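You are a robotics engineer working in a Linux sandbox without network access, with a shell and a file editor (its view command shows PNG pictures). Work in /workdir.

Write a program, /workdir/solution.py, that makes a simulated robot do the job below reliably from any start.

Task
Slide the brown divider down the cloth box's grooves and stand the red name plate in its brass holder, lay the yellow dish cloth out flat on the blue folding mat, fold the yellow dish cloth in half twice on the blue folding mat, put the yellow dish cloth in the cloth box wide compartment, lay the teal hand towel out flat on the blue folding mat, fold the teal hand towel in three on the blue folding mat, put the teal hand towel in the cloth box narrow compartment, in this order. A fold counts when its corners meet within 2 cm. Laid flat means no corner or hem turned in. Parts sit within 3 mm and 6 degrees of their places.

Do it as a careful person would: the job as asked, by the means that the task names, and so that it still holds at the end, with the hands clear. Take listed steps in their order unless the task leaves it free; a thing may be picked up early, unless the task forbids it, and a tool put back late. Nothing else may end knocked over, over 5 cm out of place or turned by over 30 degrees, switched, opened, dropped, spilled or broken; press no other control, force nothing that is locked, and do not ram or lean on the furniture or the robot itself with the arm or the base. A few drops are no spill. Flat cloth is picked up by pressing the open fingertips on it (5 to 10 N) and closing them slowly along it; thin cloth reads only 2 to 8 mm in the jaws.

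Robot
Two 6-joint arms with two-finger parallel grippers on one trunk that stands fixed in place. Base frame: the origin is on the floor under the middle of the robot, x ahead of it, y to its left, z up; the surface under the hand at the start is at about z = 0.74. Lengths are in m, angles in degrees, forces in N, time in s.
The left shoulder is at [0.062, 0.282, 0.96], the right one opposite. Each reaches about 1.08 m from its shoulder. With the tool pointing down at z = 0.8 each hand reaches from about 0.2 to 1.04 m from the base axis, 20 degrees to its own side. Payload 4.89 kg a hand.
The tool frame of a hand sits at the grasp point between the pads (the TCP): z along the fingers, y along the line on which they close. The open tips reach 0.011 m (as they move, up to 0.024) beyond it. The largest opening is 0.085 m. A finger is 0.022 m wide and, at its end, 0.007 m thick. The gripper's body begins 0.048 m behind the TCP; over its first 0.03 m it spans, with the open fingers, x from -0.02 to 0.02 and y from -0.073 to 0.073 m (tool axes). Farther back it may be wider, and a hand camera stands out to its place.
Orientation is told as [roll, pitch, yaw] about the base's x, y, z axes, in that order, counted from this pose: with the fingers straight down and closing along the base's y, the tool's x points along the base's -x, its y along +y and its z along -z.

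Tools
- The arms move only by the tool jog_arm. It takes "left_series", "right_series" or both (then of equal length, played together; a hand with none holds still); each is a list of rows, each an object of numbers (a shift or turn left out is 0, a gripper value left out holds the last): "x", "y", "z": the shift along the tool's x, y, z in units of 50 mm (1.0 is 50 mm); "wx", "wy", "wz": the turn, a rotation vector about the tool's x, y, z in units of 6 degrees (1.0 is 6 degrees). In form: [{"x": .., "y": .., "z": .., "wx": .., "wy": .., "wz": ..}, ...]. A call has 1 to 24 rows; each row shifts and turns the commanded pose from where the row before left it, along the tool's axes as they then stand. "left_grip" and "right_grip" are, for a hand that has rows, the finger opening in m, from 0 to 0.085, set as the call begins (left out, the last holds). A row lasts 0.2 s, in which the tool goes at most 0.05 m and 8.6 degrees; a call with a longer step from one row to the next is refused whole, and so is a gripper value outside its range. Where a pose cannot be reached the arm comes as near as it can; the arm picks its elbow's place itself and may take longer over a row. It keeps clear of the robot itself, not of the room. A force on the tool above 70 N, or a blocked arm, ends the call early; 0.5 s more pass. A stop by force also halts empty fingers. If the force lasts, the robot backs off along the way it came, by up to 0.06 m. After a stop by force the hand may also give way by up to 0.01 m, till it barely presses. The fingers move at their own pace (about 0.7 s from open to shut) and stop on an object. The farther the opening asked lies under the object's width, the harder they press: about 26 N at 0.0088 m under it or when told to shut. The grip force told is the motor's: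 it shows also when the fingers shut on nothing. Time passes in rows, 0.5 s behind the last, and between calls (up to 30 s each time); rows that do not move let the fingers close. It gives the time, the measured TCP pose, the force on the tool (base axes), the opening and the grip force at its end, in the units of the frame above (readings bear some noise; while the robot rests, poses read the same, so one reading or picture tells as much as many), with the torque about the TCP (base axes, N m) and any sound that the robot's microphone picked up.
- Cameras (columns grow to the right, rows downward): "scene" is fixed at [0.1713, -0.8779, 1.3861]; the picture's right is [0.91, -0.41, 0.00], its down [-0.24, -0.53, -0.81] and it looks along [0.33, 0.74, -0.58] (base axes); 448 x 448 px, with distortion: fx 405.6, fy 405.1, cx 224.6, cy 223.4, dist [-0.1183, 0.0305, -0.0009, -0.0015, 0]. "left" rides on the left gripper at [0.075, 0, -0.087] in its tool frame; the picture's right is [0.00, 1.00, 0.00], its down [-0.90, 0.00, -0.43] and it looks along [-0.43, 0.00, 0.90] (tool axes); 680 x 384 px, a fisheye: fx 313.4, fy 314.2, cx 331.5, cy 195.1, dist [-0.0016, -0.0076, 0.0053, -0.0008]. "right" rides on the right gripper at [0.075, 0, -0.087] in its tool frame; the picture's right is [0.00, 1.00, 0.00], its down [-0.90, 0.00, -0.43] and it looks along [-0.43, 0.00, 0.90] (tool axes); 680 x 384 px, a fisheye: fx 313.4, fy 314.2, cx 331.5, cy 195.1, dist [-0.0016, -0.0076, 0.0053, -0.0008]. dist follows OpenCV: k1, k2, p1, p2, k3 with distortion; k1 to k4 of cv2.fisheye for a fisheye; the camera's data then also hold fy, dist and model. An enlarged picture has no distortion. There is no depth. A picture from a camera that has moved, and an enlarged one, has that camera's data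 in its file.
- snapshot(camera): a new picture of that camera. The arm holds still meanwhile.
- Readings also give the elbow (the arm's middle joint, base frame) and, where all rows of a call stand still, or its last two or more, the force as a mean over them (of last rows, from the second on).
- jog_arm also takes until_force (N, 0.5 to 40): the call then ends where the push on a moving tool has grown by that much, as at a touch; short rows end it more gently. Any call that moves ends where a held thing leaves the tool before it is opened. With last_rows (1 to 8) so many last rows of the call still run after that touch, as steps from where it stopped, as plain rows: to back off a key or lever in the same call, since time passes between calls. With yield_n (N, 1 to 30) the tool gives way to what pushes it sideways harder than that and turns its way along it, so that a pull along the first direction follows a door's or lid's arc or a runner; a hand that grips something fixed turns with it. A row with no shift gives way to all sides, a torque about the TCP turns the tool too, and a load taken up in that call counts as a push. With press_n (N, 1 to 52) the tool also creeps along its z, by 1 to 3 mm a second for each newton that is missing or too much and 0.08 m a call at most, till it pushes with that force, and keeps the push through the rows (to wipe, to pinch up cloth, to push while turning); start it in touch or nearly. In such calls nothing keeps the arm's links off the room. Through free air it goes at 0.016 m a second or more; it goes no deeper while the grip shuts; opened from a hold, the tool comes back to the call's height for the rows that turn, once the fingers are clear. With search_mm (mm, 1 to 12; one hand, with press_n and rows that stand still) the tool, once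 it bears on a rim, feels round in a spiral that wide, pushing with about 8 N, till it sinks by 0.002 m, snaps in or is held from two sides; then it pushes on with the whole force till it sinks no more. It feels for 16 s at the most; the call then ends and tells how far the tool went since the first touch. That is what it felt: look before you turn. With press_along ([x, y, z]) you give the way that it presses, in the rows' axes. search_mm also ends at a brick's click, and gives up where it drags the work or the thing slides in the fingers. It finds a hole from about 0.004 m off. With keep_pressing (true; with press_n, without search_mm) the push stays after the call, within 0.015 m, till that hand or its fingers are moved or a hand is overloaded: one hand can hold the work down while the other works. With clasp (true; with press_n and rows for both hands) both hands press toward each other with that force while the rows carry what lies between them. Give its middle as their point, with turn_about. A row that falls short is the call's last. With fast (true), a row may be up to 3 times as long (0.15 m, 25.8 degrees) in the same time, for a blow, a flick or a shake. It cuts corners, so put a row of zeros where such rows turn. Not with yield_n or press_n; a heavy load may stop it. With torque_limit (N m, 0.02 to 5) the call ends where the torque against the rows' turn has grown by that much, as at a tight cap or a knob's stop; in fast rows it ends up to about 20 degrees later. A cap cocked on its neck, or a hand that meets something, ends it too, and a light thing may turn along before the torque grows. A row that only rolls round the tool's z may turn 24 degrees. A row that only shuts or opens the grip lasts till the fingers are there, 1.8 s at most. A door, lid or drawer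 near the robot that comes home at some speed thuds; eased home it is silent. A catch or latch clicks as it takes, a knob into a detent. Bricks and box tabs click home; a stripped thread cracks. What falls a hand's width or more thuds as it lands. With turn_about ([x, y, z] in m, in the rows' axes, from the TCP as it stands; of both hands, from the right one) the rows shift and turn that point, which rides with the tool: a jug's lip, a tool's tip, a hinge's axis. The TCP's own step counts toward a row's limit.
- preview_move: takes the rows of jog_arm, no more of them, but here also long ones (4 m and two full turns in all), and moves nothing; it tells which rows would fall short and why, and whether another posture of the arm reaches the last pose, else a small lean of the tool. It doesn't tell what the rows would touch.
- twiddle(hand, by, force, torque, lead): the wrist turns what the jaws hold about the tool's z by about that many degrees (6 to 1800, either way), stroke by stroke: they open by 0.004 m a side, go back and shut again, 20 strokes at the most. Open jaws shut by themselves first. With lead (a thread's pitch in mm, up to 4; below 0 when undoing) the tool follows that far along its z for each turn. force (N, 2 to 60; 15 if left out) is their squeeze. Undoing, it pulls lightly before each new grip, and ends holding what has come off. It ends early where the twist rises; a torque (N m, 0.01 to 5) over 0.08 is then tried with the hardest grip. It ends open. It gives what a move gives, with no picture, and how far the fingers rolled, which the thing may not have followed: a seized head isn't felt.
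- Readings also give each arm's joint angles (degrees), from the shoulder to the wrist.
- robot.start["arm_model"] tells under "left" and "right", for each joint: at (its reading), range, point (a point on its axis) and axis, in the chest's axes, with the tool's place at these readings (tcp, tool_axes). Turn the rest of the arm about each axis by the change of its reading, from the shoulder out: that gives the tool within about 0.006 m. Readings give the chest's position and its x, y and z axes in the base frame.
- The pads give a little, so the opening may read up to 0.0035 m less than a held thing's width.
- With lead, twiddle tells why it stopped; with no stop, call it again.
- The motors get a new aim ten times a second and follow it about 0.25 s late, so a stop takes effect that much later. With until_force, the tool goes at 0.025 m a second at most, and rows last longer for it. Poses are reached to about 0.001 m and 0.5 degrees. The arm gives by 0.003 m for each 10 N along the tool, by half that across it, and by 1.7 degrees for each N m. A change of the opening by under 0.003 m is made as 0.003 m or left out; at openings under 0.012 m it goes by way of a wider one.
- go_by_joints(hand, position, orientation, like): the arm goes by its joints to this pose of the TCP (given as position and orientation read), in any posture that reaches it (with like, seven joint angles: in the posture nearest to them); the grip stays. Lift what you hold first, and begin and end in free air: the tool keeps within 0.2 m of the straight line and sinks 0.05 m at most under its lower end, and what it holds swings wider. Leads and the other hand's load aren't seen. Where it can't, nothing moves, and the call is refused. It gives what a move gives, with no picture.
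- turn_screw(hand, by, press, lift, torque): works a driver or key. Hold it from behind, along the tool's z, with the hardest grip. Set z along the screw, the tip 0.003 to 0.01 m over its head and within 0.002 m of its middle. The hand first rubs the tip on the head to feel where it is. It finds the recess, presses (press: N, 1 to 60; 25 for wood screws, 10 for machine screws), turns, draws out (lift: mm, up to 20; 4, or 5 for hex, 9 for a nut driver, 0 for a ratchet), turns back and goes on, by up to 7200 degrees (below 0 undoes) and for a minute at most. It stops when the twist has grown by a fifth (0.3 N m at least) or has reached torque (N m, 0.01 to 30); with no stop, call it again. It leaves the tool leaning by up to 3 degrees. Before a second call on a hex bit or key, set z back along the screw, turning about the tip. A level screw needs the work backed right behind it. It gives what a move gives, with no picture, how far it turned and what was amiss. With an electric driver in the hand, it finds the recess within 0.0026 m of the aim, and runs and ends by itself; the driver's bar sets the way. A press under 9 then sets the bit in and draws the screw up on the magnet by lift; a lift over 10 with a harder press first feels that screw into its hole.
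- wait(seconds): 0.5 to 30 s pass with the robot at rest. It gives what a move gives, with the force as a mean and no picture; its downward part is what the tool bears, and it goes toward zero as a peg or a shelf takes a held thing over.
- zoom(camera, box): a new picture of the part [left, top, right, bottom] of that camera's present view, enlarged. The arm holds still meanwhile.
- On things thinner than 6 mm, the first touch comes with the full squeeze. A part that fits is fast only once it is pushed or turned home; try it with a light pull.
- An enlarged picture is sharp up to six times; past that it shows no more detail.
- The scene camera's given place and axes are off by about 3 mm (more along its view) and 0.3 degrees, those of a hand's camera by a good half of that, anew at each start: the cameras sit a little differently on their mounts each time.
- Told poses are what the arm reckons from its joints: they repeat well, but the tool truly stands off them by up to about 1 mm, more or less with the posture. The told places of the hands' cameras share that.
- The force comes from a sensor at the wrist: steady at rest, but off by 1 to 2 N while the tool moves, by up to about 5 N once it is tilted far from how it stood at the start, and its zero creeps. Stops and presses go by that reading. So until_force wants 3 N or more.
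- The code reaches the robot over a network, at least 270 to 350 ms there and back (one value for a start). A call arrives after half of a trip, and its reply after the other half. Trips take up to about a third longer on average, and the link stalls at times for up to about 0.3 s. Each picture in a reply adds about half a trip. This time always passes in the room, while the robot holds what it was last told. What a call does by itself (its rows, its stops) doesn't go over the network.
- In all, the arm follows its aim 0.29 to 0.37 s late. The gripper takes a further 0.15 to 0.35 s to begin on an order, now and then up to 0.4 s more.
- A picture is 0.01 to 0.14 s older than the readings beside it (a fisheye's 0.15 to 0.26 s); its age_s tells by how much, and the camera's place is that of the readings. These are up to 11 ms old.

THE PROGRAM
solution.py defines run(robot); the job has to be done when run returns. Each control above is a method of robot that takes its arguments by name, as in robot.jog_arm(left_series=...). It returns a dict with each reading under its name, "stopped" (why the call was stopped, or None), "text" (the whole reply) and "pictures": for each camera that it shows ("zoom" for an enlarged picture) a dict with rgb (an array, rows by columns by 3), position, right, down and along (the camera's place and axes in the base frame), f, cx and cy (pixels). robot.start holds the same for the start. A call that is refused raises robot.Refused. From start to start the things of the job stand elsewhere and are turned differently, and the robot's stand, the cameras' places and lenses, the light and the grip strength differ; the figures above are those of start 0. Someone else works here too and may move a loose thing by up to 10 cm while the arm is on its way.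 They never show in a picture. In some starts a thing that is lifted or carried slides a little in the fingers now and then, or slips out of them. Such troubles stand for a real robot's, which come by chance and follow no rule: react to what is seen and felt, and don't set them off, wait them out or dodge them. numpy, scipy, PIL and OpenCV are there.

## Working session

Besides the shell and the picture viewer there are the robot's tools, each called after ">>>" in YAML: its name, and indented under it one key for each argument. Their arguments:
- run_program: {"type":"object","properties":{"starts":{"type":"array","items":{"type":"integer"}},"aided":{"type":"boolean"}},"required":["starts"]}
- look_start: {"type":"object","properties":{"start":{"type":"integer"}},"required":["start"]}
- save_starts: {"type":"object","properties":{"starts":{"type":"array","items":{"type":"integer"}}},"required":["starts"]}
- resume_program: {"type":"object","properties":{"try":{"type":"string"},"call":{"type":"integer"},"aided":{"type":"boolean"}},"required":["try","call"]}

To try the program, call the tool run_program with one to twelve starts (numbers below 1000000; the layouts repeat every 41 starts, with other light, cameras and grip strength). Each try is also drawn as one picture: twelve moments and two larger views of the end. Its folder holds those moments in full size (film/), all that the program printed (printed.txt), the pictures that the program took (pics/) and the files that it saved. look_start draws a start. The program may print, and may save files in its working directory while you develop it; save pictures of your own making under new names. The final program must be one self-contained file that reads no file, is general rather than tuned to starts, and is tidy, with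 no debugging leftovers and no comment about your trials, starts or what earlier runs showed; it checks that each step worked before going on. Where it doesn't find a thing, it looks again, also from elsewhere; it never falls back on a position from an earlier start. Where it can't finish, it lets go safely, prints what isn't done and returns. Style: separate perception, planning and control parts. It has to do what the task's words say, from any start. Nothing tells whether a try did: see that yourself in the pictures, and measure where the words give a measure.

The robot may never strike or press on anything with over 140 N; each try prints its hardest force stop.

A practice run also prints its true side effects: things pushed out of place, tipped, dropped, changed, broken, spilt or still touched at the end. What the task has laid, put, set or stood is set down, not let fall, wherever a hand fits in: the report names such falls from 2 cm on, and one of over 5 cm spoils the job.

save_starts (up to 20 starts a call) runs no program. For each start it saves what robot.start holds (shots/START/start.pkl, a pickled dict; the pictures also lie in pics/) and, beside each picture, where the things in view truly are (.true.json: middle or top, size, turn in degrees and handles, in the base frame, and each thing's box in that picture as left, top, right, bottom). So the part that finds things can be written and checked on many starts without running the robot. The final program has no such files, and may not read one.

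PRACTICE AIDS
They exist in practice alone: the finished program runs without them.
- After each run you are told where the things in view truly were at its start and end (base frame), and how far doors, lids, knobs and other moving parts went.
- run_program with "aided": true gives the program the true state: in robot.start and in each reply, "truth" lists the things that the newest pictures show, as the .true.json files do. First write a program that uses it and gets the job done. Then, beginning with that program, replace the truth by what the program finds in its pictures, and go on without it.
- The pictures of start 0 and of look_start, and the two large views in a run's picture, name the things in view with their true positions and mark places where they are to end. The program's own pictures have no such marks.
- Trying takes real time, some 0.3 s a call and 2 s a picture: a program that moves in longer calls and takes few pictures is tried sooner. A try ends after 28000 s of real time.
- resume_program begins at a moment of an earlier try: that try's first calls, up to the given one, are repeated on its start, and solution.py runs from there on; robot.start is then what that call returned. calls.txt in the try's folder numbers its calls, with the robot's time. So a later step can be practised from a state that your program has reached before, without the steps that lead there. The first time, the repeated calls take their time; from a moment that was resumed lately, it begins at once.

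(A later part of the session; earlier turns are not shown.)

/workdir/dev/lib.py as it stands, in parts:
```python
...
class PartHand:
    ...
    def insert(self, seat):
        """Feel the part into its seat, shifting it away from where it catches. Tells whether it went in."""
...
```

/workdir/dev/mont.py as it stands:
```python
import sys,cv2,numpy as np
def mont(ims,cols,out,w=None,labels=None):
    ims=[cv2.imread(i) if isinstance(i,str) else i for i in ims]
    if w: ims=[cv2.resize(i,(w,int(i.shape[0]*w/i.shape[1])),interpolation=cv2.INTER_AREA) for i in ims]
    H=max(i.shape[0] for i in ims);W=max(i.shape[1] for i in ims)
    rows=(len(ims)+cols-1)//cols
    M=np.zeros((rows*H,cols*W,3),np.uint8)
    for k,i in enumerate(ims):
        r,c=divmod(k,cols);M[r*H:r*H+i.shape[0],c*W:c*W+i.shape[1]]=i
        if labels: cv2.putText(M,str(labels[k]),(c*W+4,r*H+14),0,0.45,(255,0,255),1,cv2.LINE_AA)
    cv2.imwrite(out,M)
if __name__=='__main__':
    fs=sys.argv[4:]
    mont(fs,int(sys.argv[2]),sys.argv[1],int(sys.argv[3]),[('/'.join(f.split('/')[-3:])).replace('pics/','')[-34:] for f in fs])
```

```bash
cd /workdir && cat src/16_cloth.py src/40_bench.py; cat dev/hook.py dev/common.py dev/shots.py dev/one.py
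```

```text
# =============================================================================
# Perception: cloth
# =============================================================================

@dataclass(frozen=True)
class Cloth:
    name: str
    side: float
    sure_colour: object
    edge_colour: object
    colour_on_wood: object


DISH_CLOTH = Cloth("yellow dish cloth", 0.284, is_yellow, is_yellowish, is_deep_yellow)
HAND_TOWEL = Cloth("teal hand towel", 0.245, is_teal, is_tealish, is_tealish)


def cloth_mask(cloth, raster, image, box):
    """Where the cloth is in a top view; or None."""
    colours = chroma(image)
    possible = cloth.colour_on_wood(*colours) | (box.overhang(raster.xy) > 0.02)
    sure = cv2.morphologyEx(np.uint8(possible & cloth.sure_colour(*colours)), cv2.MORPH_CLOSE, raster.disc(0.003))
    core = raster.blob(sure, 0.008, 0.002)
    if core is None:
        return None
    near = cv2.dilate(np.uint8(core), raster.disc(0.014)) > 0
    return raster.blob(core | (near & possible & cloth.edge_colour(*colours)), 0.0015, 0.002)


def weave(image, mask):
    """The cloth's fine pattern at even contrast, zero off the cloth."""
    inside = np.float32(cv2.erode(np.uint8(mask), np.ones((5, 5), np.uint8)))

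    def smooth(values, sigma):
        return cv2.GaussianBlur(values * inside, (0, 0), sigma) / (cv2.GaussianBlur(inside, (0, 0), sigma) + 1e-4)

    shade = np.log(image.sum(axis=2) + 10.0)
    detail = smooth(shade, 0.9) - smooth(shade, 3.0)
    return inside * detail / np.sqrt(smooth(detail ** 2, 3.0) + 1e-7)


def height_map(raster, pictures, images, masks, z):
    """The cloth's height over the plane z at each cell of the first view, by a plane sweep."""
    weaves = [weave(image, mask) for image, mask in zip(images, masks)]
    heights = np.arange(-0.006, 0.062, 0.001)
    eye = pictures[0].position
    agreement = []
    for height in heights:
        total, squares = weaves[0].copy(), weaves[0] ** 2
        for picture, pattern in zip(pictures[1:], weaves[1:]):
            other = picture.position
            shrink, grow = 1 - height / (eye[2] - z), 1 / (1 - height / (other[2] - z))
            corner = other[:2] + (eye[:2] + (raster.origin - eye[:2]) * shrink - other[:2]) * grow
            row, column = (corner - raster.origin) / raster.step
            warp = np.array([[shrink * grow, 0, column], [0, shrink * grow, row]])
            moved = cv2.warpAffine(pattern, warp, raster.shape[::-1], flags=cv2.INTER_CUBIC | cv2.WARP_INVERSE_MAP)
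            total += moved
            squares += moved ** 2
        agreement.append(cv2.GaussianBlur(total ** 2 - squares, (0, 0), 0.003 / raster.step))
    best = cv2.medianBlur(np.uint8(np.argmax(agreement, axis=0)), 7)
    return np.where(masks[0], heights[best], 0.0)


@dataclass
class Vertex:
    """A point where the cloth's outline turns outward."""
    index: int                # along the outline
    point: np.ndarray
    legs: tuple               # the outline's directions from it, ahead and back
    angle: float
    blunt: float              # how far the tip is rounded off
    height: float             # of the cloth just behind it

    @property
    def inward(self):
        return unit(self.legs[0] + self.legs[1])

    @property
    def cornerness(self):
        """How much this looks like one of the cloth's own corners, lying free."""
        square = ramp(abs(self.angle - 90.0), 22.0, 8.0) * ramp(self.blunt, 0.004, 0.002)
        return square * (0.35 + 0.65 * ramp(self.height, 0.016, 0.007))


class ClothShape:
    """A cloth as it lies: outline, heights and the vertices of the outline."""

    def __init__(self, raster, mask, heights, eye, z):
        self.raster, self.mask, self.heights, self.z = raster, mask, heights, z
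        self.seen = raster.outline(mask)
        ahead = np.roll(self.seen, -4, axis=0) - np.roll(self.seen, 4, axis=0)
        self.inward = left_of(ahead.T).T / np.linalg.norm(ahead, axis=1, keepdims=True).clip(1e-9)
        rim = raster.read(heights, self.seen + 0.005 * self.inward)
        self.rim = ndimage.median_filter(rim, 11, mode="wrap")
        parallax = 1 - ndimage.gaussian_filter1d(self.rim.clip(0), 4, mode="wrap") / (eye[2] - z)
        self.outline = eye[:2] + (self.seen - eye[:2]) * parallax[:, None]
        self.area = cv2.contourArea(np.float32(self.outline))
        self.centre = raster.xy[mask].mean(axis=0)
        self.bounds, self.sheet = Rect.around(self.outline), Sheet(self.outline)
        self.turn = self._turning(10)
        peaks = (self.turn == ndimage.maximum_filter1d(self.turn, 25, mode="wrap")) & (self.turn > 28.0)
        self.vertices = [self._vertex(index) for index in np.flatnonzero(peaks)]

    def _turning(self, span):
        """Degrees by which the outline turns at each point, outward vertices positive."""
        before = self.seen - np.roll(self.seen, span, axis=0)
        after = np.roll(self.seen, -span, axis=0) - self.seen
        return np.degrees(np.arctan2(np.sum(left_of(before.T).T * after, axis=1), np.sum(before * after, axis=1)))

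    def _vertex(self, index):
        legs = []
        for way in (1, -1):
            points = self.seen.take(index + way * np.arange(4, 24), axis=0, mode="wrap")
            legs.append((points.mean(axis=0), unit(points[10:].mean(axis=0) - points[:10].mean(axis=0))))
        (_, ahead), (_, back) = legs
        apex = crossing(*legs)
        behind = self.mask & (np.linalg.norm(self.raster.xy - self.seen[index], axis=-1) < 0.03)
        return Vertex(index, self.outline[index], (ahead, back), abs(wrap(bearing(back) - bearing(ahead))),
                      float(np.linalg.norm(self.seen - apex, axis=1).min()),
                      float(np.percentile(self.heights[behind], 70)))

    def height_near(self, xy):
        return float(np.percentile(self.raster.read(self.heights, xy + 0.008 * direction(np.arange(0.0, 360.0, 30.0)).T), 75))

    def edge_end(self, vertex, way):
        """Steps from a vertex to where the outline next kinks, in or out."""
        turn = self.turn.take(vertex.index + way * np.arange(len(self.seen) // 2), mode="wrap")
        kinks = np.flatnonzero((turn[15:] > 28.0) | (turn[15:] < -22.0)) + 15
        if not len(kinks):
            return len(turn)
        return int(kinks[0] + np.argmax(np.sign(turn[kinks[0]]) * turn[kinks[0]:kinks[0] + 14]))


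class Sheet:
    """The four straight sides that best fit an outline. Side k runs from corner k to corner k + 1."""

    def __init__(self, outline):
        self.outline = outline
        bounds = Rect.around(outline)
        self.corners = bounds.corners()
        for _ in range(2):
            lines = [self._line(side, 0.4 * bounds.size.min()) for side in range(4)]
            self.corners = np.array([crossing(lines[k - 1], lines[k]) for k in range(4)])
        self.centre = self.corners.mean(axis=0)
        self.lengths = np.linalg.norm(np.roll(self.corners, -1, axis=0) - self.corners, axis=1)

    def ends(self, side):
        return self.corners[side % 4], self.corners[(side + 1) % 4]

    def inward(self, side):
        start, end = self.ends(side)
        return left_of(unit(end - start))

    def depth(self, side):
        """How far it is from a side to the opposite one."""
        return (self.lengths[side % 4 - 1] + self.lengths[(side + 1) % 4]) / 2

    def side_facing(self, way):
        return min(range(4), key=lambda side: self.inward(side) @ way)

    def edge(self, side, offset=0.0):
        """Where the outline runs at a side, that far along from the side's middle."""
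        middle, inward = np.mean(self.ends(side), axis=0), self.inward(side)
        aside = np.abs((self.outline - middle) @ left_of(inward) + offset)
        beside = self.outline[aside < aside.min() + 0.006]
        return middle - offset * left_of(inward) + np.min((beside - middle) @ inward) * inward

    def _line(self, side, band):
        start, end = self.ends(side)
        share = (self.outline - start) @ (end - start) / max(distance(start, end) ** 2, 1e-9)
        points = self.outline[(np.abs(share - 0.5) < 0.42) & ((self.outline - start) @ self.inward(side) < band)]
        if len(points) < 5:
            return start, end - start
        line = cv2.fitLine(np.float32(1000 * points), cv2.DIST_HUBER, 0, 0.01, 0.001).ravel()
        return line[2:] / 1000.0, line[:2]

    def full_square(self, side):
        """The corners of the square of that size which holds the outline and runs along most of it."""
        def misfit(square):
            outside = square.overhang(self.outline[::4])
            return np.mean(np.log1p((outside / 0.0015) ** 2) + outside.clip(0) / 0.001)

        squares = [Rect(self.corners[k] + side / 2 * np.sign((self.centre - self.corners[k]) @ axes.T) @ axes,
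                        np.array([side, side]), bearing(axes[0]))
                   for k in range(4) for axes in (np.array([self.inward(j), left_of(self.inward(j))]) for j in (k - 1, k))]
        best = min(squares, key=misfit)
        x, y, yaw = minimize(lambda p: misfit(Rect(best.centre + p[:2] / 200, best.size, best.yaw + p[2])), np.zeros(3),
                             method="Powell").x
        return Rect(best.centre + np.array([x, y]) / 200, best.size, best.yaw + yaw).corners()

    @property
    def corner_dents(self):
        return outside(self.outline, self.corners)

    @property
    def side_dents(self):
        return np.array([outside(self.outline, np.linspace(*self.ends(side), 31)[3:-3]).max() for side in range(4)])


def fold_misfit(cloth, shape, parts):
    """How far the outline is from that of the cloth folded into so many parts along and across."""
    sheet = shape.sheet
    long = int(np.argmax([sheet.depth(1), sheet.depth(0)]))
    wanted = np.roll(np.tile(cloth.side / np.array(parts), 2), long)
    return max(np.abs(sheet.lengths - wanted).max(), sheet.side_dents.max())


def measure_cloth(cloth, pictures, region, z, box):
    """The ClothShape in a region seen from several places; or None if the views do not agree on it."""
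    coarse = Raster(region, 0.002)
    found = cloth_mask(cloth, coarse, coarse.view(pictures[0], z), box)
    if found is None:
        return None
    raster = Raster(coarse.xy[found], 0.0007, margin=0.025)
    images = [raster.view(picture, z) for picture in pictures]
    masks = [cloth_mask(cloth, raster, image, box) for image in images]
    if any(mask is None or np.mean(mask[masks[0]]) < 0.8 for mask in masks):
        return None
    return ClothShape(raster, masks[0], height_map(raster, pictures, images, masks, z), pictures[0].position, z)


def spot_cloth(cloth, picture, mat, box):
    """The rough outline of a cloth anywhere on the table; or None."""
    raster = Raster(table_top(mat).corners(0.01), 0.002)
    mask = cloth_mask(cloth, raster, raster.view(picture, MAT_Z + 0.005), box)
    return None if mask is None else raster.outline(mask, 0.005)

# =============================================================================
# The job
# =============================================================================


class Bench:
    """What is known of the work place, and looking for things on it."""

    def __init__(self, rig):
        self.rig = rig
        self.mat = self.box = self.overview = None
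        self.fitted = []

    def search(self, name, likely, spot, height=0.52, back=0.02):
        """Look from one place after another till `spot` finds the thing in a hand's picture."""
        for hand, pose in lookouts(likely, self.rig.obstacles, height, back):
            self.rig.travel({hand: pose})
            self.overview = self.rig.snapshot(hand)
            found = spot(self.overview)
            if found is not None:
                return found
        raise StepFailed(f"the {name} is not to be seen")

    def survey(self):
        """Find the mat and tune both hand cameras by its colour and its edges."""
        rig = self.rig
        self.mat = self.search("blue folding mat", (0.5, 0.0), spot_mat, height=0.56)
        rig.parking = {hand: parking_pose(hand, self.mat) for hand in HANDS}
        rig.obstacles = room_obstacles(self.mat)
        pictures = {hand: [] for hand in HANDS}
        for poses in calibration_poses(self.mat):
            rig.travel(poses)
            for hand in HANDS:
                pictures[hand].append(rig.snapshot(hand))
        for hand in HANDS:
            rig.cast[hand] = colour_cast(pictures[hand][1], self.mat)
            balanced = [Picture(picture.data, rig.cast[hand]) for picture in pictures[hand]]
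            rig.mount[hand], self.mat = mounting_error(balanced, self.mat)

    def find_box(self):
        rig = self.rig

        def measure(picture):
            rough = spot_box(picture, self.mat)
            if rough is None:
                return None
            rig.travel({FITTING_HAND: overhead_viewpoint(FITTING_HAND, at_height(rough.centre, TABLE_Z), 0.5, rig.obstacles)})
            return measure_box(rig.close_up(FITTING_HAND, at_height(rough.corners(0.03), BOX_RIM_Z)), rough)

        beside_mat = self.mat.world([0.0, -(MAT_SIZE[1] + BOX_SIZE[1]) / 2])
        self.box = self.search("cloth box", beside_mat if self.box is None else self.box.centre, measure)
        rig.obstacles = room_obstacles(self.mat) + box_obstacles(self.box, self.fitted)
        return self.box

    def close_ups(self, hand, points, spread):
        """Enlarged pictures, from three sides, of what lies within the points."""
        pictures = []
        for view in stereo_viewpoints(hand, points[:, :2], points[:, 2].mean(), self.rig.obstacles, spread):
            self.rig.travel({hand: view})
            pictures.append(self.rig.close_up(hand, points))
        return pictures

    def find_part(self, part, likely):
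        """Where a part stands or lies."""
        def measure(picture):
            rough = spot_part(part, picture, self.mat)
            if rough is None:
                return None
            region = Rect.around(rough).corners(0.035)
            hand = FITTING_HAND if self.mat.local(rough)[:, 1].mean() < 0.12 else OTHER[FITTING_HAND]
            points = np.vstack([at_height(region, TABLE_Z), at_height(region, TABLE_Z + 0.06)])
            return measure_part(part, self.close_ups(hand, points, 0.45), part.seat(self.box))

        return set_upright(self.search(part.name, likely, measure, height=0.42, back=0.2))

    def find_cloth(self, cloth, likely):
        """How a cloth lies; measured anew if it reaches beyond the place where it was spotted."""
        def measure(picture):
            outline = spot_cloth(cloth, picture, self.mat, self.box)
            for _ in range(0 if outline is None else 3):
                region = Rect((outline.min(axis=0) + outline.max(axis=0)) / 2, np.ptp(outline, axis=0) + 0.04, 0.0)
                z = BOX_FLOOR_Z if self.box.overhang(region.centre) < 0.0 else MAT_Z
                pictures = self.close_ups(nearer_hand(region.centre), at_height(region.corners(), z + 0.005), 0.2)
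                shape = measure_cloth(cloth, pictures, region.corners(0.03), z, self.box)
                if shape is None or region.overhang(shape.seen).max() < -0.005:
                    return shape
                outline = shape.seen
            return None

        return self.search(cloth.name, likely, measure)

import pickle, time, traceback
def truth(rig,name):
    for t in rig.readings.get('truth',[]) or []:
        if t['name'].startswith(name): return t
def tc(rig,name):
    t=truth(rig,name)
    return t and (t['own_corners'],t['lies_open'],t['top_z'])
def guarded(f):
    def run(robot):
        try: f(robot)
        except Exception:
            print(traceback.format_exc());_b.print(traceback.format_exc()[-90:])
    return run
NCALL=[0]
_oc=Rig._call
def _lc(self,control,**a):
    t=time.time();r=_oc(self,control,**a);NCALL[0]+=1
    if control=='jog_arm':
        hs=[h for h in HANDS if h+'_series' in a]
        print('  #%d jog %d rows real %.1f clock %.1f'%(NCALL[0],len(a[hs[0]+'_series']),time.time()-t,r['clock']),{k:v for k,v in a.items() if 'series' not in k},*[(h[0],self.pose(h).tip.round(4).tolist(),round(float(self.pose(h).yaw),1),self.pose(h).lean.round(1).tolist(),r[h+'_ft_force'],r[h+'_opening'],r[h+'_grasp_force'],round(float(r[h+'_ft_torque'][0]),3)) for h in hs],('TOUCH '+r['stopped'][11:32] if 'as much as' in (r['stopped'] or '') else (r['stopped'] or '')[:200]),[l[:260] for l in r['text'].split('\n') if not l.startswith(('left_','right_','chest','clock','left joints','right joints')) and not (r['stopped'] and r['stopped'][:25] in l)] or '')
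    return r
Rig._call=_lc

def side(rig,point,half=0.07):
    if 'scene' not in rig.lens: rig.lens['scene']=rig._call('snapshot',camera='scene')['pictures']['scene']
    d=rig.lens['scene']
    A=np.array([d['right'],d['down'],d['along']]);s=A@(np.array(point)-d['position'])
    u=s[:2]/s[2];r2=u@u;u=u*(1+d['dist'][0]*r2+d['dist'][1]*r2*r2)
    c=np.array([d['cx'],d['cy']])+d['f']*u;w=max(20,d['f']*half/s[2])
    box=[int(np.clip(v,0,448)) for v in (*(c-w),*(c+w))]
    try: keep(rig._call('zoom',camera='scene',box=box)['pictures']['zoom'])
    except Exception as e: print('side',e)
def keep(d):
    im=np.asarray(d['rgb']).astype(np.float32);im=np.clip(im*(215/np.percentile(im,99)),0,255).astype(np.uint8)
    cv2.imwrite('shot%03d.jpg'%NCALL[0],im[:,:,::-1])
def lab(robot,mx,my,cloth,fitted=()):
    rig=Rig(robot);b=Bench(rig)
    b.mat=Rect(np.array([mx,my]),MAT_SIZE,0.0)
    b.box=Rect(b.mat.world([0.0075,-0.35]),BOX_SIZE,0.0)
    rig.obstacles=room_obstacles(b.mat)+box_obstacles(b.box,[DIVIDER,NAME_PLATE]);b.fitted=[DIVIDER,NAME_PLATE]
    rig.parking={h:parking_pose(h,b.mat) for h in HANDS}
    for h in HANDS: rig.cast[h]=colour_cast(rig.snapshot(h),b.mat)
    J=(DishClothJob if cloth is DISH_CLOTH else HandTowelJob)(b);J.tolerance=0.02
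    return J
def tipshot(rig,h,r=0.045):
    t=rig.pose(h).tip
    keep(rig.close_up(h,t+r*np.array([[1,1,0],[1,-1,0],[-1,1,0],[-1,-1,0],[0,0,1]])).data)
def spread(J,tag=''):
    c=np.array(truth(J.rig,J.cloth.name)['own_corners'])*1000
    s=Sheet(J.shape.outline)
    _b.print(tag,np.int32((c-c.mean(0)).round()).tolist(),'max %.0f'%max(distance(a,b) for a in c for b in c),'len',np.int32((s.lengths*1000).round()).tolist())
WATCH=[None]
_c3=Rig._call
def _c4(self,control,**a):
    r=_c3(self,control,**a)
    t=WATCH[0] and control=='jog_arm' and truth(self,WATCH[0])
    if t: print('   C',' '.join('%d,%d,%d'%(round(c[0]*1000),round(c[1]*1000),round(c[2]*1000-742)) for c in t['own_corners']))
    return r
Rig._call=_c4
_fin=ClothJob.finish
def _fin2(self):
    WATCH[0]=self.cloth.name
    try: _fin(self)
    except StepFailed as e:
        _b.print('FAILED',e)
        if self.bench.box.overhang(self.shape.centre)>0: raise
# extra pictures at the clasps and after the folds
SHOT=[False]
_fl=ClothJob.flip
def _fl2(self,*a,**k):
    SHOT[0]=True;_fl(self,*a,**k);SHOT[0]=False;side(self.rig,at_height(self.shape.centre,0.75),0.15)
ClothJob.flip=_fl2
_mv=Rig.move
def _mv2(self,*w,**k):
    r=_mv(self,*w,**k)
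    if SHOT[0] and k.get('grip')==CLASP_OPENING:
        for h in sorted(w[0]): tipshot(self,h)
    return r
Rig.move=_mv2
# one cloth per start; stops at a clock limit
class Timeout(Exception): pass
_lk=ClothJob.look
def _lk2(self,*a):
    _lk(self,*a)
    if self.rig.readings['clock']>LIMIT+(150 if self.shape.area<0.7*self.cloth.side**2 and self.shape.sheet.side_dents.max()<0.008 else 0): raise Timeout()
ClothJob.look=_lk2
@guarded
def run(robot):
    rig=Rig(robot);bench=Bench(rig);bench.survey()
    key=KEYS.get(round(robot.start['left_position'][0]*1e4),0);mode=MODES[key]
    if mode=='D': PartJob(bench,DIVIDER).fit()
    bench.find_box()
    J=DishClothJob(bench,HAND_TOWEL) if mode=='Y' else HandTowelJob(bench,DISH_CLOTH)
    WATCH[0]=J.cloth.name
    try: J.finish();_b.print('DONE')
    except (StepFailed,Timeout) as e: _b.print('FAILED',e)
    side(rig,at_height(J.shape.centre,0.75),0.15)
```

```bash
cd /workdir && cat dev/looks.py dev/show.sh dev/cl.py; python3 dev/looks.py 6 330 runs/068_start0/look_0[3-6].pkl runs/068_start17/look_0[2-5].pkl runs/068_start7/look_0[3-6].pkl runs/068_start11/look_0[6-9].pkl runs/068_start2/look_0[89].pkl runs/068_start2/look_1[01].pkl runs/068_start4/look_09.pkl runs/068_start4/look_1[0-2].pkl
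```

```text
import sys,glob,pickle;sys.path.insert(0,'/workdir/dev')
from lib import *
from mont import mont
def load_look(f):
    r=pickle.load(open(f,'rb'))
    for d in r['pics']:
        if isinstance(d['rgb'],bytes): d['rgb']=cv2.imdecode(np.frombuffer(d['rgb'],np.uint8),1)
    r['P']=[Picture(d,r['cast']) for d in r['pics']]
    r['cl']=DISH_CLOTH if r['cloth'][0]=='y' else HAND_TOWEL
    r['bx']=Rect(r['box'][0],BOX_SIZE,r['box'][1]) if 'box' in r else Rect(np.array([0.,-2]),BOX_SIZE,0.)
    return r
def shape_of(r): return measure_cloth(r['cl'],r['P'],r['frame'],r.get('z',MAT_Z),r['bx'])
def draw(f,px=300,half=0.22,height=False,centre=None):
    r=load_look(f);z=r.get('z',MAT_Z)
    sh=shape_of(r)
    c=(r['frame'].min(0)+r['frame'].max(0))/2 if centre is None else centre
    if half is None: half=np.ptp(r['frame'],axis=0).max()/2
    ra=Raster([c-half,c+half-1e-6],2*half/px/2)
    im=ra.view(r['P'][0],z)
    im=np.clip(im*(200/np.percentile(im,99)),0,255).astype(np.uint8)[:,:,::-1]
    if height and sh is not None:
        H=sh.raster.read(sh.heights,ra.xy);M=sh.raster.read(sh.mask,ra.xy)>.5
        im=np.where(M[...,None],cv2.applyColorMap(np.clip((H+0.004)/height*255,0,255).astype(np.uint8),cv2.COLORMAP_TURBO),im)
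    im=cv2.resize(im,(px,px),interpolation=cv2.INTER_AREA)
    q=lambda p:tuple(int(v) for v in ((np.array(p[:2])-ra.origin)/ra.step/2)[::-1])
    if r['truth']:
        for p in r['truth']['own_corners']: cv2.circle(im,q(p),2,(0,0,255),-1)
    if sh is not None:
      for v in sh.vertices:
        cv2.circle(im,q(v.point),5,(255,255,255),1)
        if v.cornerness>0.05: cv2.putText(im,'%d'%min(9,v.cornerness*10),q(v.point-0.02*v.inward),0,0.4,(255,255,255),1)
    for p,d in r['pinches']: cv2.line(im,q(p-0.011*d),q(p+0.011*d),(255,0,255),2)
    lab=f.split('start')[1].replace('/look','').replace('.pkl','')+(' %.2f'%r['truth']['lies_open'] if r['truth'] else '')+' c%d'%r['call']+' '+r.get('note','')
    cv2.putText(im,lab,(3,12),0,0.42,(0,255,0),1,cv2.LINE_AA)
    return im
if __name__=='__main__':
    cols=int(sys.argv[1]);px=int(sys.argv[2]);ims=[]
    for g in sys.argv[3:]:
        ims+= [draw(f,px) for f in sorted(glob.glob(g if g.endswith('pkl') else g+'/look*.pkl'))]
        if not g.endswith('pkl'):
            while len(ims)%cols: ims.append(np.zeros((px,px,3),np.uint8))
    mont(ims,cols,'/tmp/m.png')
#!/bin/bash
# montage of the newest resume run: looks + zooms not belonging to looks
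cd /workdir; d=$(ls -d runs/* | sort | tail -1); date; echo $d
grep -E "LOOK|TRIAL|NOTE|Error|FAILED" $d/log.txt | cut -c1-220
python3 - $d ${1:-6} ${2:-300} ${3:-0.18} <<'P'
import sys,glob,json;sys.path.insert(0,'dev')
from looks import *
d=sys.argv[1];px=int(sys.argv[3])
ims=[draw(f,px,float(sys.argv[4])) for f in sorted(glob.glob(d+'/look*.pkl'))]
for f in sorted(glob.glob(d+'/shot*.jpg')):
    im=cv2.resize(cv2.imread(f),(px,px),interpolation=cv2.INTER_AREA);cv2.putText(im,f.split('shot')[1][:-4],(3,12),0,0.45,(0,255,0),1);ims.append(im)
mont(ims,int(sys.argv[2]),'/tmp/m.png')
P
import sys,re
# corner log: python3 dev/cl.py log first last
a,b=int(sys.argv[2]),int(sys.argv[3]);n=0;last=''
for l in open(sys.argv[1]):
    m=re.match(r'\s+#(\d+) jog (\d+) rows real \S+ clock (\S+) (\{.*?\}) (.*)',l)
    if m:
        n=int(m[1]);s='#%d'%n+('P' if 'press' in m[4] else '')
        for h in re.findall(r"\('[lr]'.*?\], [-0-9.e]+, [-0-9.e]+, [-0-9.e]+\)",m[5]):
            h=eval(h)
            if h[1][2]<0.9: s+=' %s %.0f %.0f %.1f F%.0f o%.1f'%(h[0],h[1][0]*1000,h[1][1]*1000,h[1][2]*1000-742,h[4][2],h[5]*1000)
    elif a<=n<=b:
        if l.startswith('   C'):
            if l!=last and ' o' in s: print(s,'|',l[5:].strip())
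            last=l
        elif not l.startswith('LOOK'): print(l.rstrip()[:150])
```

View /tmp/m.png

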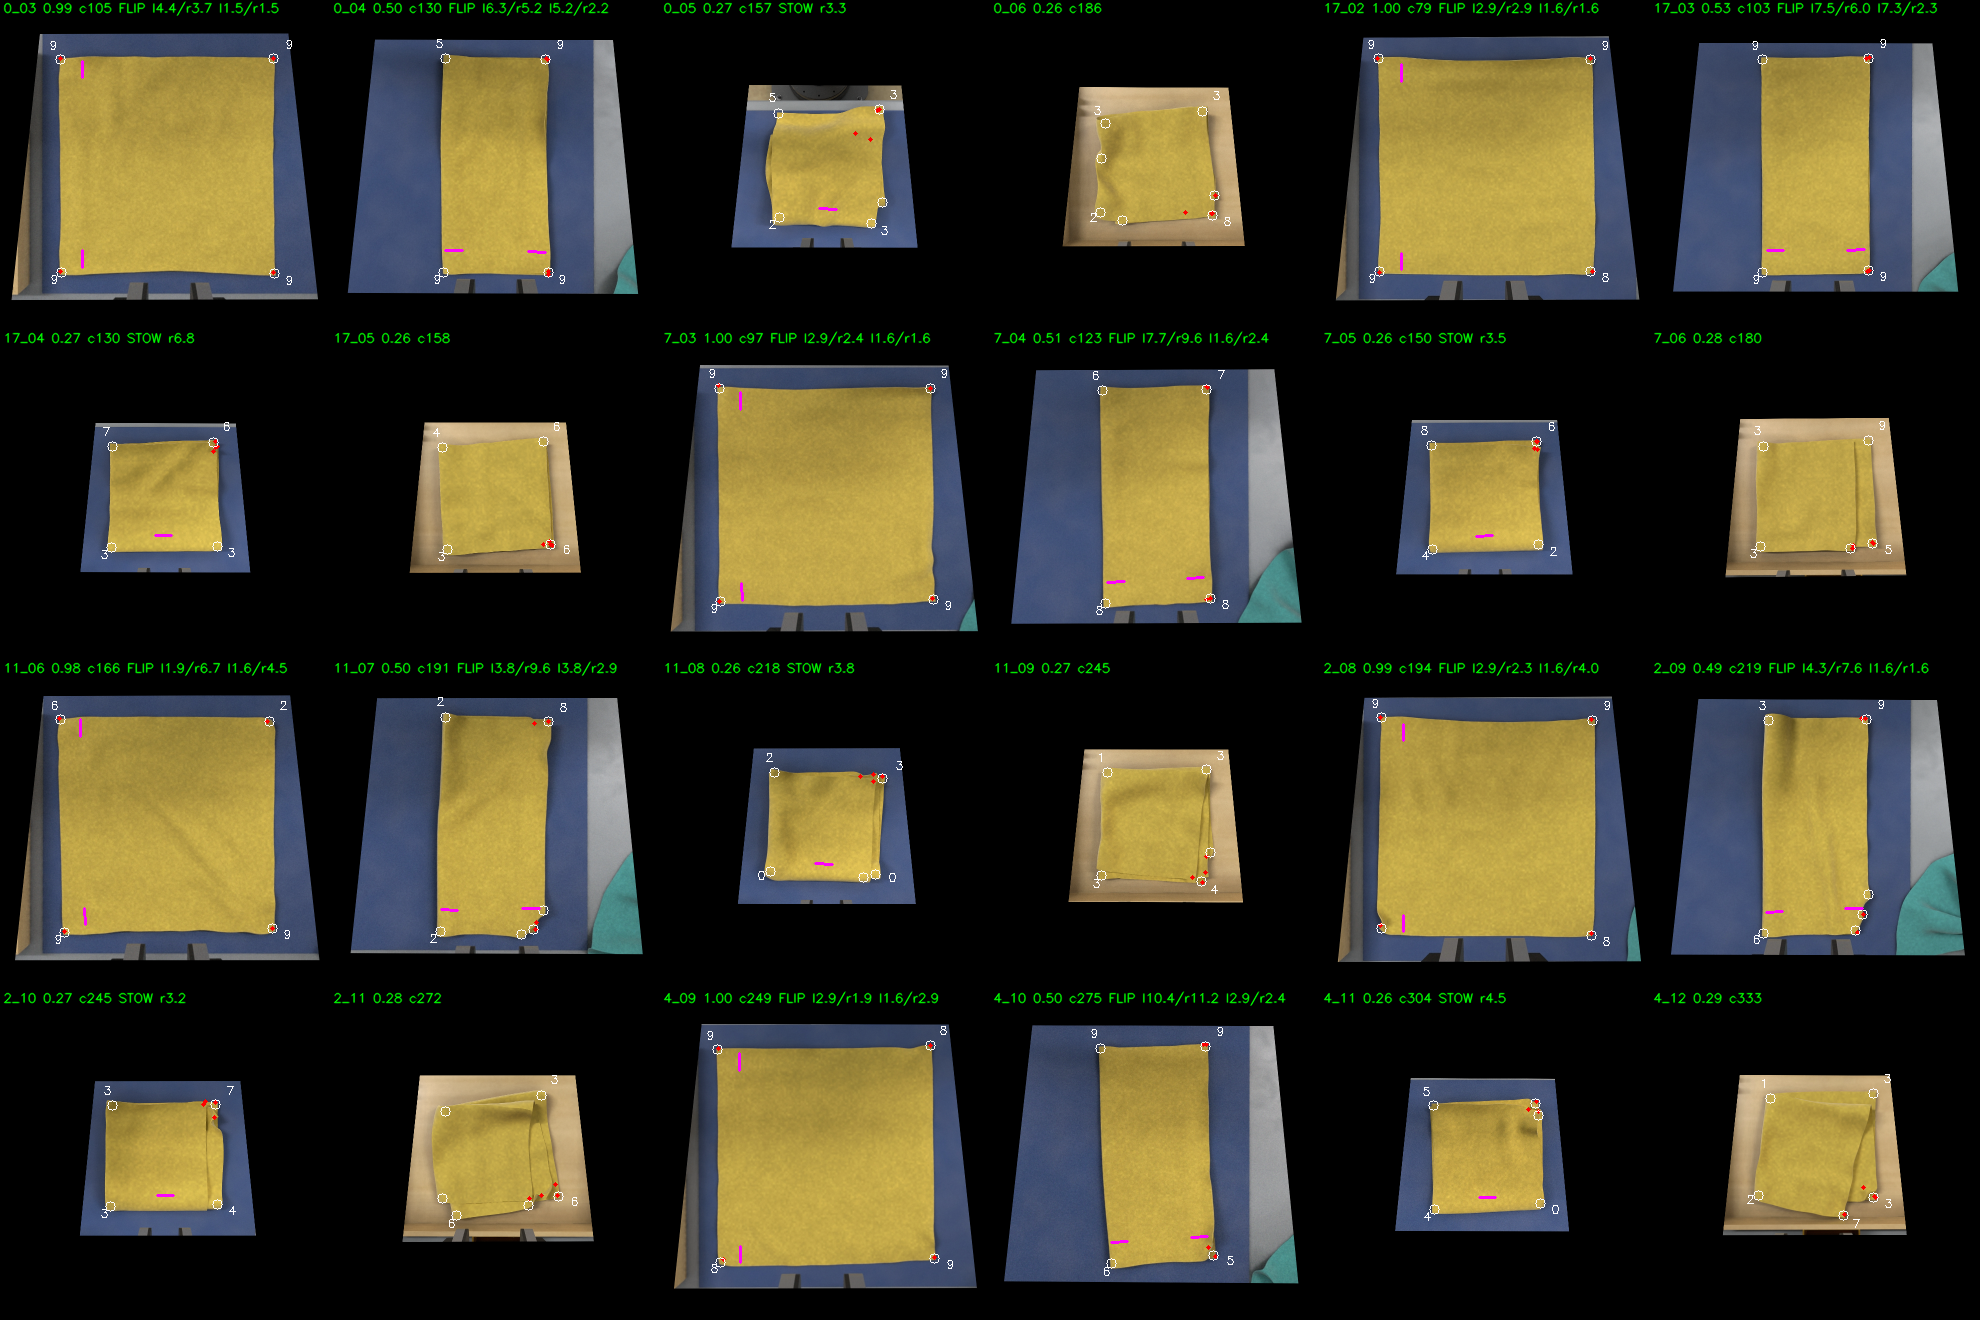

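```bash
cd /workdir && ls runs | sed 's/_start.*//' | uniq -c | awk '$1>3' | tr '\n' ';'; echo; python3 dev/sumlog.py runs/063_start* | cut -c1-170
```

```text
      4 007;      6 008;     12 020;     12 021;     12 030;     12 031;      4 032;     12 033;      8 034;      8 035;     12 063;     12 068;
== runs/063_start11
   (+5) 5 y c210 1.013 [283 286 287 289] sd 2.0  top 16 F1 l2.6/r2.6
   6 y c230 0.503 [283 143 287 143] sd 3.0 H 13/12 top 20 F2 l3.8/r6.4
   7 y c251 0.270 [132 141 154 175] sd 16.0 Q 35(xy 34) top 30 UNFOLD l4.8
   8 y c269 0.425 [136 276 125 261] sd 8.0  top 28 l4.8/r2.9
   (+19) 28 y c622 1.002 [280 288 284 288] sd 2.0  top 18 F1 l2.6/r1.9
   29 y c641 0.533 [283 135 304 163] sd 14.0 H 35/36 top 16 F2 l0.0/r3.2 !FAIL
   30 y c662 0.486 [251 140 287 155] sd 6.0 H 41/34 top 21 
   Stopped: the yellow dish cloth does not lie neatly folded in its compartment. Not done: folding and stowing th
== runs/063_start13
   (+5) 5 y c203 1.017 [285 289 285 288] sd 2.0  top 12 F1 l2.4/r2.9
   6 y c220 0.505 [290 140 290 144] sd 3.0 H 22/11 top 17 F2 l4.3/r7.2
   7 y c242 0.291 [163 149 205 136] sd 55.0 H 57/9 top 42 UNFOLD l2.4
   8 y c260 0.366 [116 238 134 274] sd 14.0  top 30 l7.9/r2.4
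   (+1) 10 y c291 1.016 [285 288 290 283] sd 2.0  top 13 F1 l2.9/r1.9
   11 y c308 0.497 [287 145 281 141] sd 3.0 H 22/17 top 25 F2 l7.6/r8.9
   12 y c329 0.232 [139 126 142 143] sd 3.0 Q 34(xy 22) top 29 STOW r3.6
   13 y c355 0.239 [144 130 137 144] sd 4.0 Q 38(xy 30) top 32 
   Done: folding and stowing the yellow dish cloth
   (+13) 27 t c587 0.997 [244 247 247 245] sd 4.0  top 10 F3 l4.8/r2.9
   28 t c604 0.367 [89 245 95 242] sd 8.0  top 16 STOW l0.0/r1.9 !FAIL
   29 t c626 0.358 [76 247 99 240] sd 7.0  top 20 l2.4/r4.3
   30 t c652 0.474 [210 215 158 106] sd 10.0  top 70 UNFOLD r7.2
   31 t c670 0.365 [121 237 68 249] sd 12.0  top 24 l2.9/r2.9
   (+11) 43 t c914 0.989 [243 246 245 243] sd 3.0  top 12 F3 l2.4/r4.8
   44 t c931 0.338 [69 245 99 240] sd 7.0  top 23 STOW l8.4/r2.9
   45 t c957 0.279 [69 225 78 230] sd 8.0  top 41 
   Done: folding and stowing the teal hand towel
== runs/063_start14
   (+15) 15 y c385 0.996 [285 284 280 287] sd 4.0  top 17 F1 l4.4/r1.9
   16 y c402 0.490 [283 141 275 144] sd 3.0 H 21/16 top 20 F2 l3.3/r3.3
   17 y c423 0.256 [141 137 169 140] sd 10.0 Q 32(xy 30) top 28 UNFOLD l2.2
   18 y c441 0.540 [210 252 153 251] sd 46.0  top 34 l2.2/r1.9
   (+13) 32 y c730 0.972 [280 279 273 290] sd 4.0  top 17 F1 l3.3/r2.2
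   33 y c747 0.499 [283 142 282 143] sd 4.0 H 17/13 top 19 F2 l2.2/r3.0 !FAIL
   34 y c767 0.431 [246 138 251 143] sd 6.0 H 10/13 top 25 
   Stopped: the yellow dish cloth does not lie neatly folded in its compartment. Not done: folding and stowing th
== runs/063_start17
   (+2) 2 y c152 0.990 [287 282 276 287] sd 5.0  top 14 F1 l3.1/r4.4
   3 y c169 0.476 [284 123 287 148] sd 5.0 H 2/8 top 24 F2 l3.9/r6.5
   4 y c191 0.240 [138 146 147 131] sd 4.0 Q 16(xy 15) top 28 STOW r6.5
   5 y c216 0.260 [120 157 160 142] sd 6.0 Q 16(xy 16) top 28 UNFOLD r4.4
   6 y c234 0.249 [112 227 76 210] sd 15.0 H 65/8 top 43 l3.9/r10.4
   (+6) 13 y c384 0.994 [290 285 281 278] sd 3.0  top 14 F1 l3.9/r2.3
   14 y c402 0.492 [284 141 278 143] sd 3.0 H 4/11 top 20 F2 l4.7/r6.0
   15 y c424 0.260 [136 145 175 136] sd 17.0 Q 45(xy 40) top 29 
   Stopped: the yellow dish cloth does not lie neatly folded in its compartment. Not done: folding and stowing th
== runs/063_start18
   (+3) 3 y c189 1.006 [286 289 282 282] sd 2.0  top 15 F1 l3.2/r4.8
   4 y c206 0.501 [282 143 284 142] sd 2.0 H 2/12 top 21 F2 l8.0/r4.8
   5 y c228 0.259 [141 143 149 150] sd 4.0 Q 17(xy 13) top 16 STOW r1.7
   6 y c254 0.256 [141 142 149 150] sd 8.0 Q 32(xy 31) top 32 
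   Done: folding and stowing the yellow dish cloth
   (+7) 14 t c398 1.003 [245 246 243 249] sd 2.0  top 14 F3 l2.1/r2.1
   15 t c415 0.321 [83 248 75 246] sd 2.0  top 25 STOW l5.3/r4.4
   16 t c442 0.275 [68 238 69 245] sd 3.0  top 39 
   Done: folding and stowing the teal hand towel
== runs/063_start19
   Stopped: the red name plate does not sit in its place. Not done: standing the red name plate in its holder; fo
== runs/063_start20
   (+5) 5 y c219 0.989 [279 278 286 289] sd 5.0  top 15 F1 l7.2/r2.0
   6 y c236 0.494 [282 136 286 145] sd 5.0 H 14/18 top 18 F2 l6.0/r3.2
   7 y c257 0.261 [141 140 161 147] sd 5.0 Q 24(xy 19) top 21 STOW r6.4
   8 y c283 0.263 [146 145 154 142] sd 7.0 Q 27(xy 20) top 23 
   Done: folding and stowing the yellow dish cloth
   (+10) 19 t c460 1.001 [245 241 246 250] sd 1.0  top 14 F3 l4.8/r3.2
   20 t c478 0.333 [89 243 76 252] sd 8.0  top 24 STOW l5.2/r6.4
   21 t c505 0.275 [71 248 68 237] sd 8.0  top 43 
   Done: folding and stowing the teal hand towel
== runs/063_start21
   (+5) 5 y c207 1.005 [286 277 287 290] sd 2.0  top 12 F1 l2.5/r3.5
   6 y c225 0.507 [286 143 286 143] sd 2.0 H 9/9 top 14 F2 l3.2/r4.5
   7 y c246 0.241 [137 139 141 142] sd 3.0 Q 27(xy 25) top 23 STOW r6.5
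   8 y c271 0.247 [140 142 143 141] sd 1.0 Q 16(xy 10) top 22 
   Done: folding and stowing the yellow dish cloth
   (+3) 12 t c349 0.999 [239 247 248 247] sd 3.0  top 14 F3 l2.7/r4.5
   13 t c366 0.341 [75 245 97 244] sd 5.0  top 25 STOW l5.3/r3.5
   14 t c393 0.457 [183 125 122 213] sd 9.0  top 61 UNFOLD r2.5
   15 t c412 0.467 [102 196 182 204] sd 11.0  top 38 l2.5/r3.5
   (+2) 18 t c471 0.980 [238 246 252 238] sd 4.0  top 13 F3 l3.5/r8.0
   19 t c489 0.312 [82 240 76 242] sd 7.0  top 24 STOW l3.2/r3.2
   20 t c517 0.272 [94 238 87 163] sd 5.0  top 38 
   Done: folding and stowing the teal hand towel
== runs/063_start22
   (+2) 2 y c158 0.966 [279 282 277 279] sd 1.0  top 12 F1 l2.8/r2.4
   3 y c175 0.506 [283 143 286 144] sd 2.0 H 14/4 top 16 F2 l4.4/r3.2
   4 y c196 0.253 [137 136 156 147] sd 2.0 Q 19(xy 18) top 20 STOW r6.0 !FAIL
   5 y c217 0.253 [135 138 157 145] sd 2.0 Q 19(xy 18) top 20 r3.2
   6 y c242 0.267 [134 143 162 154] sd 3.0 Q 20(xy 19) top 25 UNFOLD r2.8
   7 y c260 0.304 [146 268 59 231] sd 48.0 H 18/64 top 39 l2.8/r3.2
   (+1) 9 y c306 1.004 [284 286 284 286] sd 2.0  top 14 F1 l2.0/r2.4
   10 y c324 0.500 [283 142 285 142] sd 2.0 H 22/9 top 17 F2 l5.2/r5.2
   11 y c347 0.272 [129 146 159 185] sd 35.0 Q 85(xy 85) top 32 
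   Stopped: the yellow dish cloth does not lie neatly folded in its compartment. Not done: folding and stowing th
== runs/063_start23
   (+3) 3 t c151 0.417 [87 193 168 213] sd 33.0  top 39 CLEAR r2.9
   11 y c225 0.153 [74 102 144 135] sd 29.0 Q 100(xy 97) top 50 
   Stopped: the yellow dish cloth is not to be seen. Not done: folding and stowing the yellow dish cloth; folding
== runs/063_start4
   (+7) 7 y c292 1.013 [286 288 286 286] sd 5.0  top 17 F1 l3.2/r4.0
   8 y c310 0.504 [283 144 286 141] sd 2.0 H 17/5 top 16 F2 l4.8/r6.1
   9 y c331 0.248 [136 144 146 144] sd 7.0 Q 21(xy 21) top 20 STOW r3.5
   10 y c358 0.236 [136 141 146 134] sd 3.0 Q 21(xy 19) top 27 
   Done: folding and stowing the yellow dish cloth
   (+6) 17 t c478 0.992 [245 240 244 249] sd 3.0  top 15 F3 l4.5/r5.1
   18 t c496 0.334 [66 255 96 244] sd 8.0  top 24 STOW l4.0/r6.1
   19 t c524 0.288 [82 261 93 199] sd 21.0  top 42 UNFOLD r9.9
   20 t c543 0.530 [253 213 182 88] sd 5.0  top 26 l2.9/r8.3
   (+3) 24 t c635 0.996 [246 242 248 245] sd 3.0  top 16 F3 l2.4/r4.0
   25 t c652 0.349 [72 247 99 246] sd 7.0  top 20 STOW l8.0/r6.7
   26 t c679 0.340 [211 176 141 432] sd 111.0  top 65 
   Done: folding and stowing the teal hand towel
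== runs/063_start6
   (+7) 7 y c258 1.008 [285 286 285 287] sd 2.0  top 16 F1 l2.9/r2.0
   8 y c275 0.470 [284 123 289 144] sd 4.0 H 17/20 top 23 F2 l4.0/r7.5
   9 y c299 0.225 [131 140 145 128] sd 8.0 Q 28(xy 22) top 34 STOW r1.2 !FAIL
   11 y c327 0.148 [78 150 168 96] sd 56.0  top 68 
   (+1) 13 y c339 0.191 [141 175 52 137] sd 10.0  top 68 UNFOLD !FAIL
   14 y c350 0.187 [130 186 50 137] sd 10.0  top 67 
   (+8) 23 y c535 0.983 [284 282 276 286] sd 3.0  top 15 F1 l2.9/r2.0
   24 y c552 0.497 [279 143 282 143] sd 2.0 H 12/11 top 16 F2 l2.3/r4.0 !FAIL
   25 y c572 0.439 [252 140 251 143] sd 4.0 H 15/6 top 23 
   Stopped: the yellow dish cloth does not lie neatly folded in its compartment. Not done: folding and stowing th
```

```bash
cd /workdir && python3 - <<'P'
import sys,glob;sys.path.insert(0,'dev')
from looks import *
ims=[]
for s in (0,17,7,11,2,4):
    fs=sorted(glob.glob('runs/068_start%d/shot*.jpg'%s))
    row=[]
    for f in fs[:7]:
        im=cv2.resize(cv2.imread(f),(280,280),interpolation=cv2.INTER_AREA);cv2.putText(im,'%d:'%s+f.split('shot')[1][:-4],(3,12),0,0.45,(0,255,0),1);row.append(im)
    while len(row)<7: row.append(np.zeros((280,280,3),np.uint8))
    ims+=row
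mont(ims,7,'/tmp/m.png')
P
```

```text
(no output)
```

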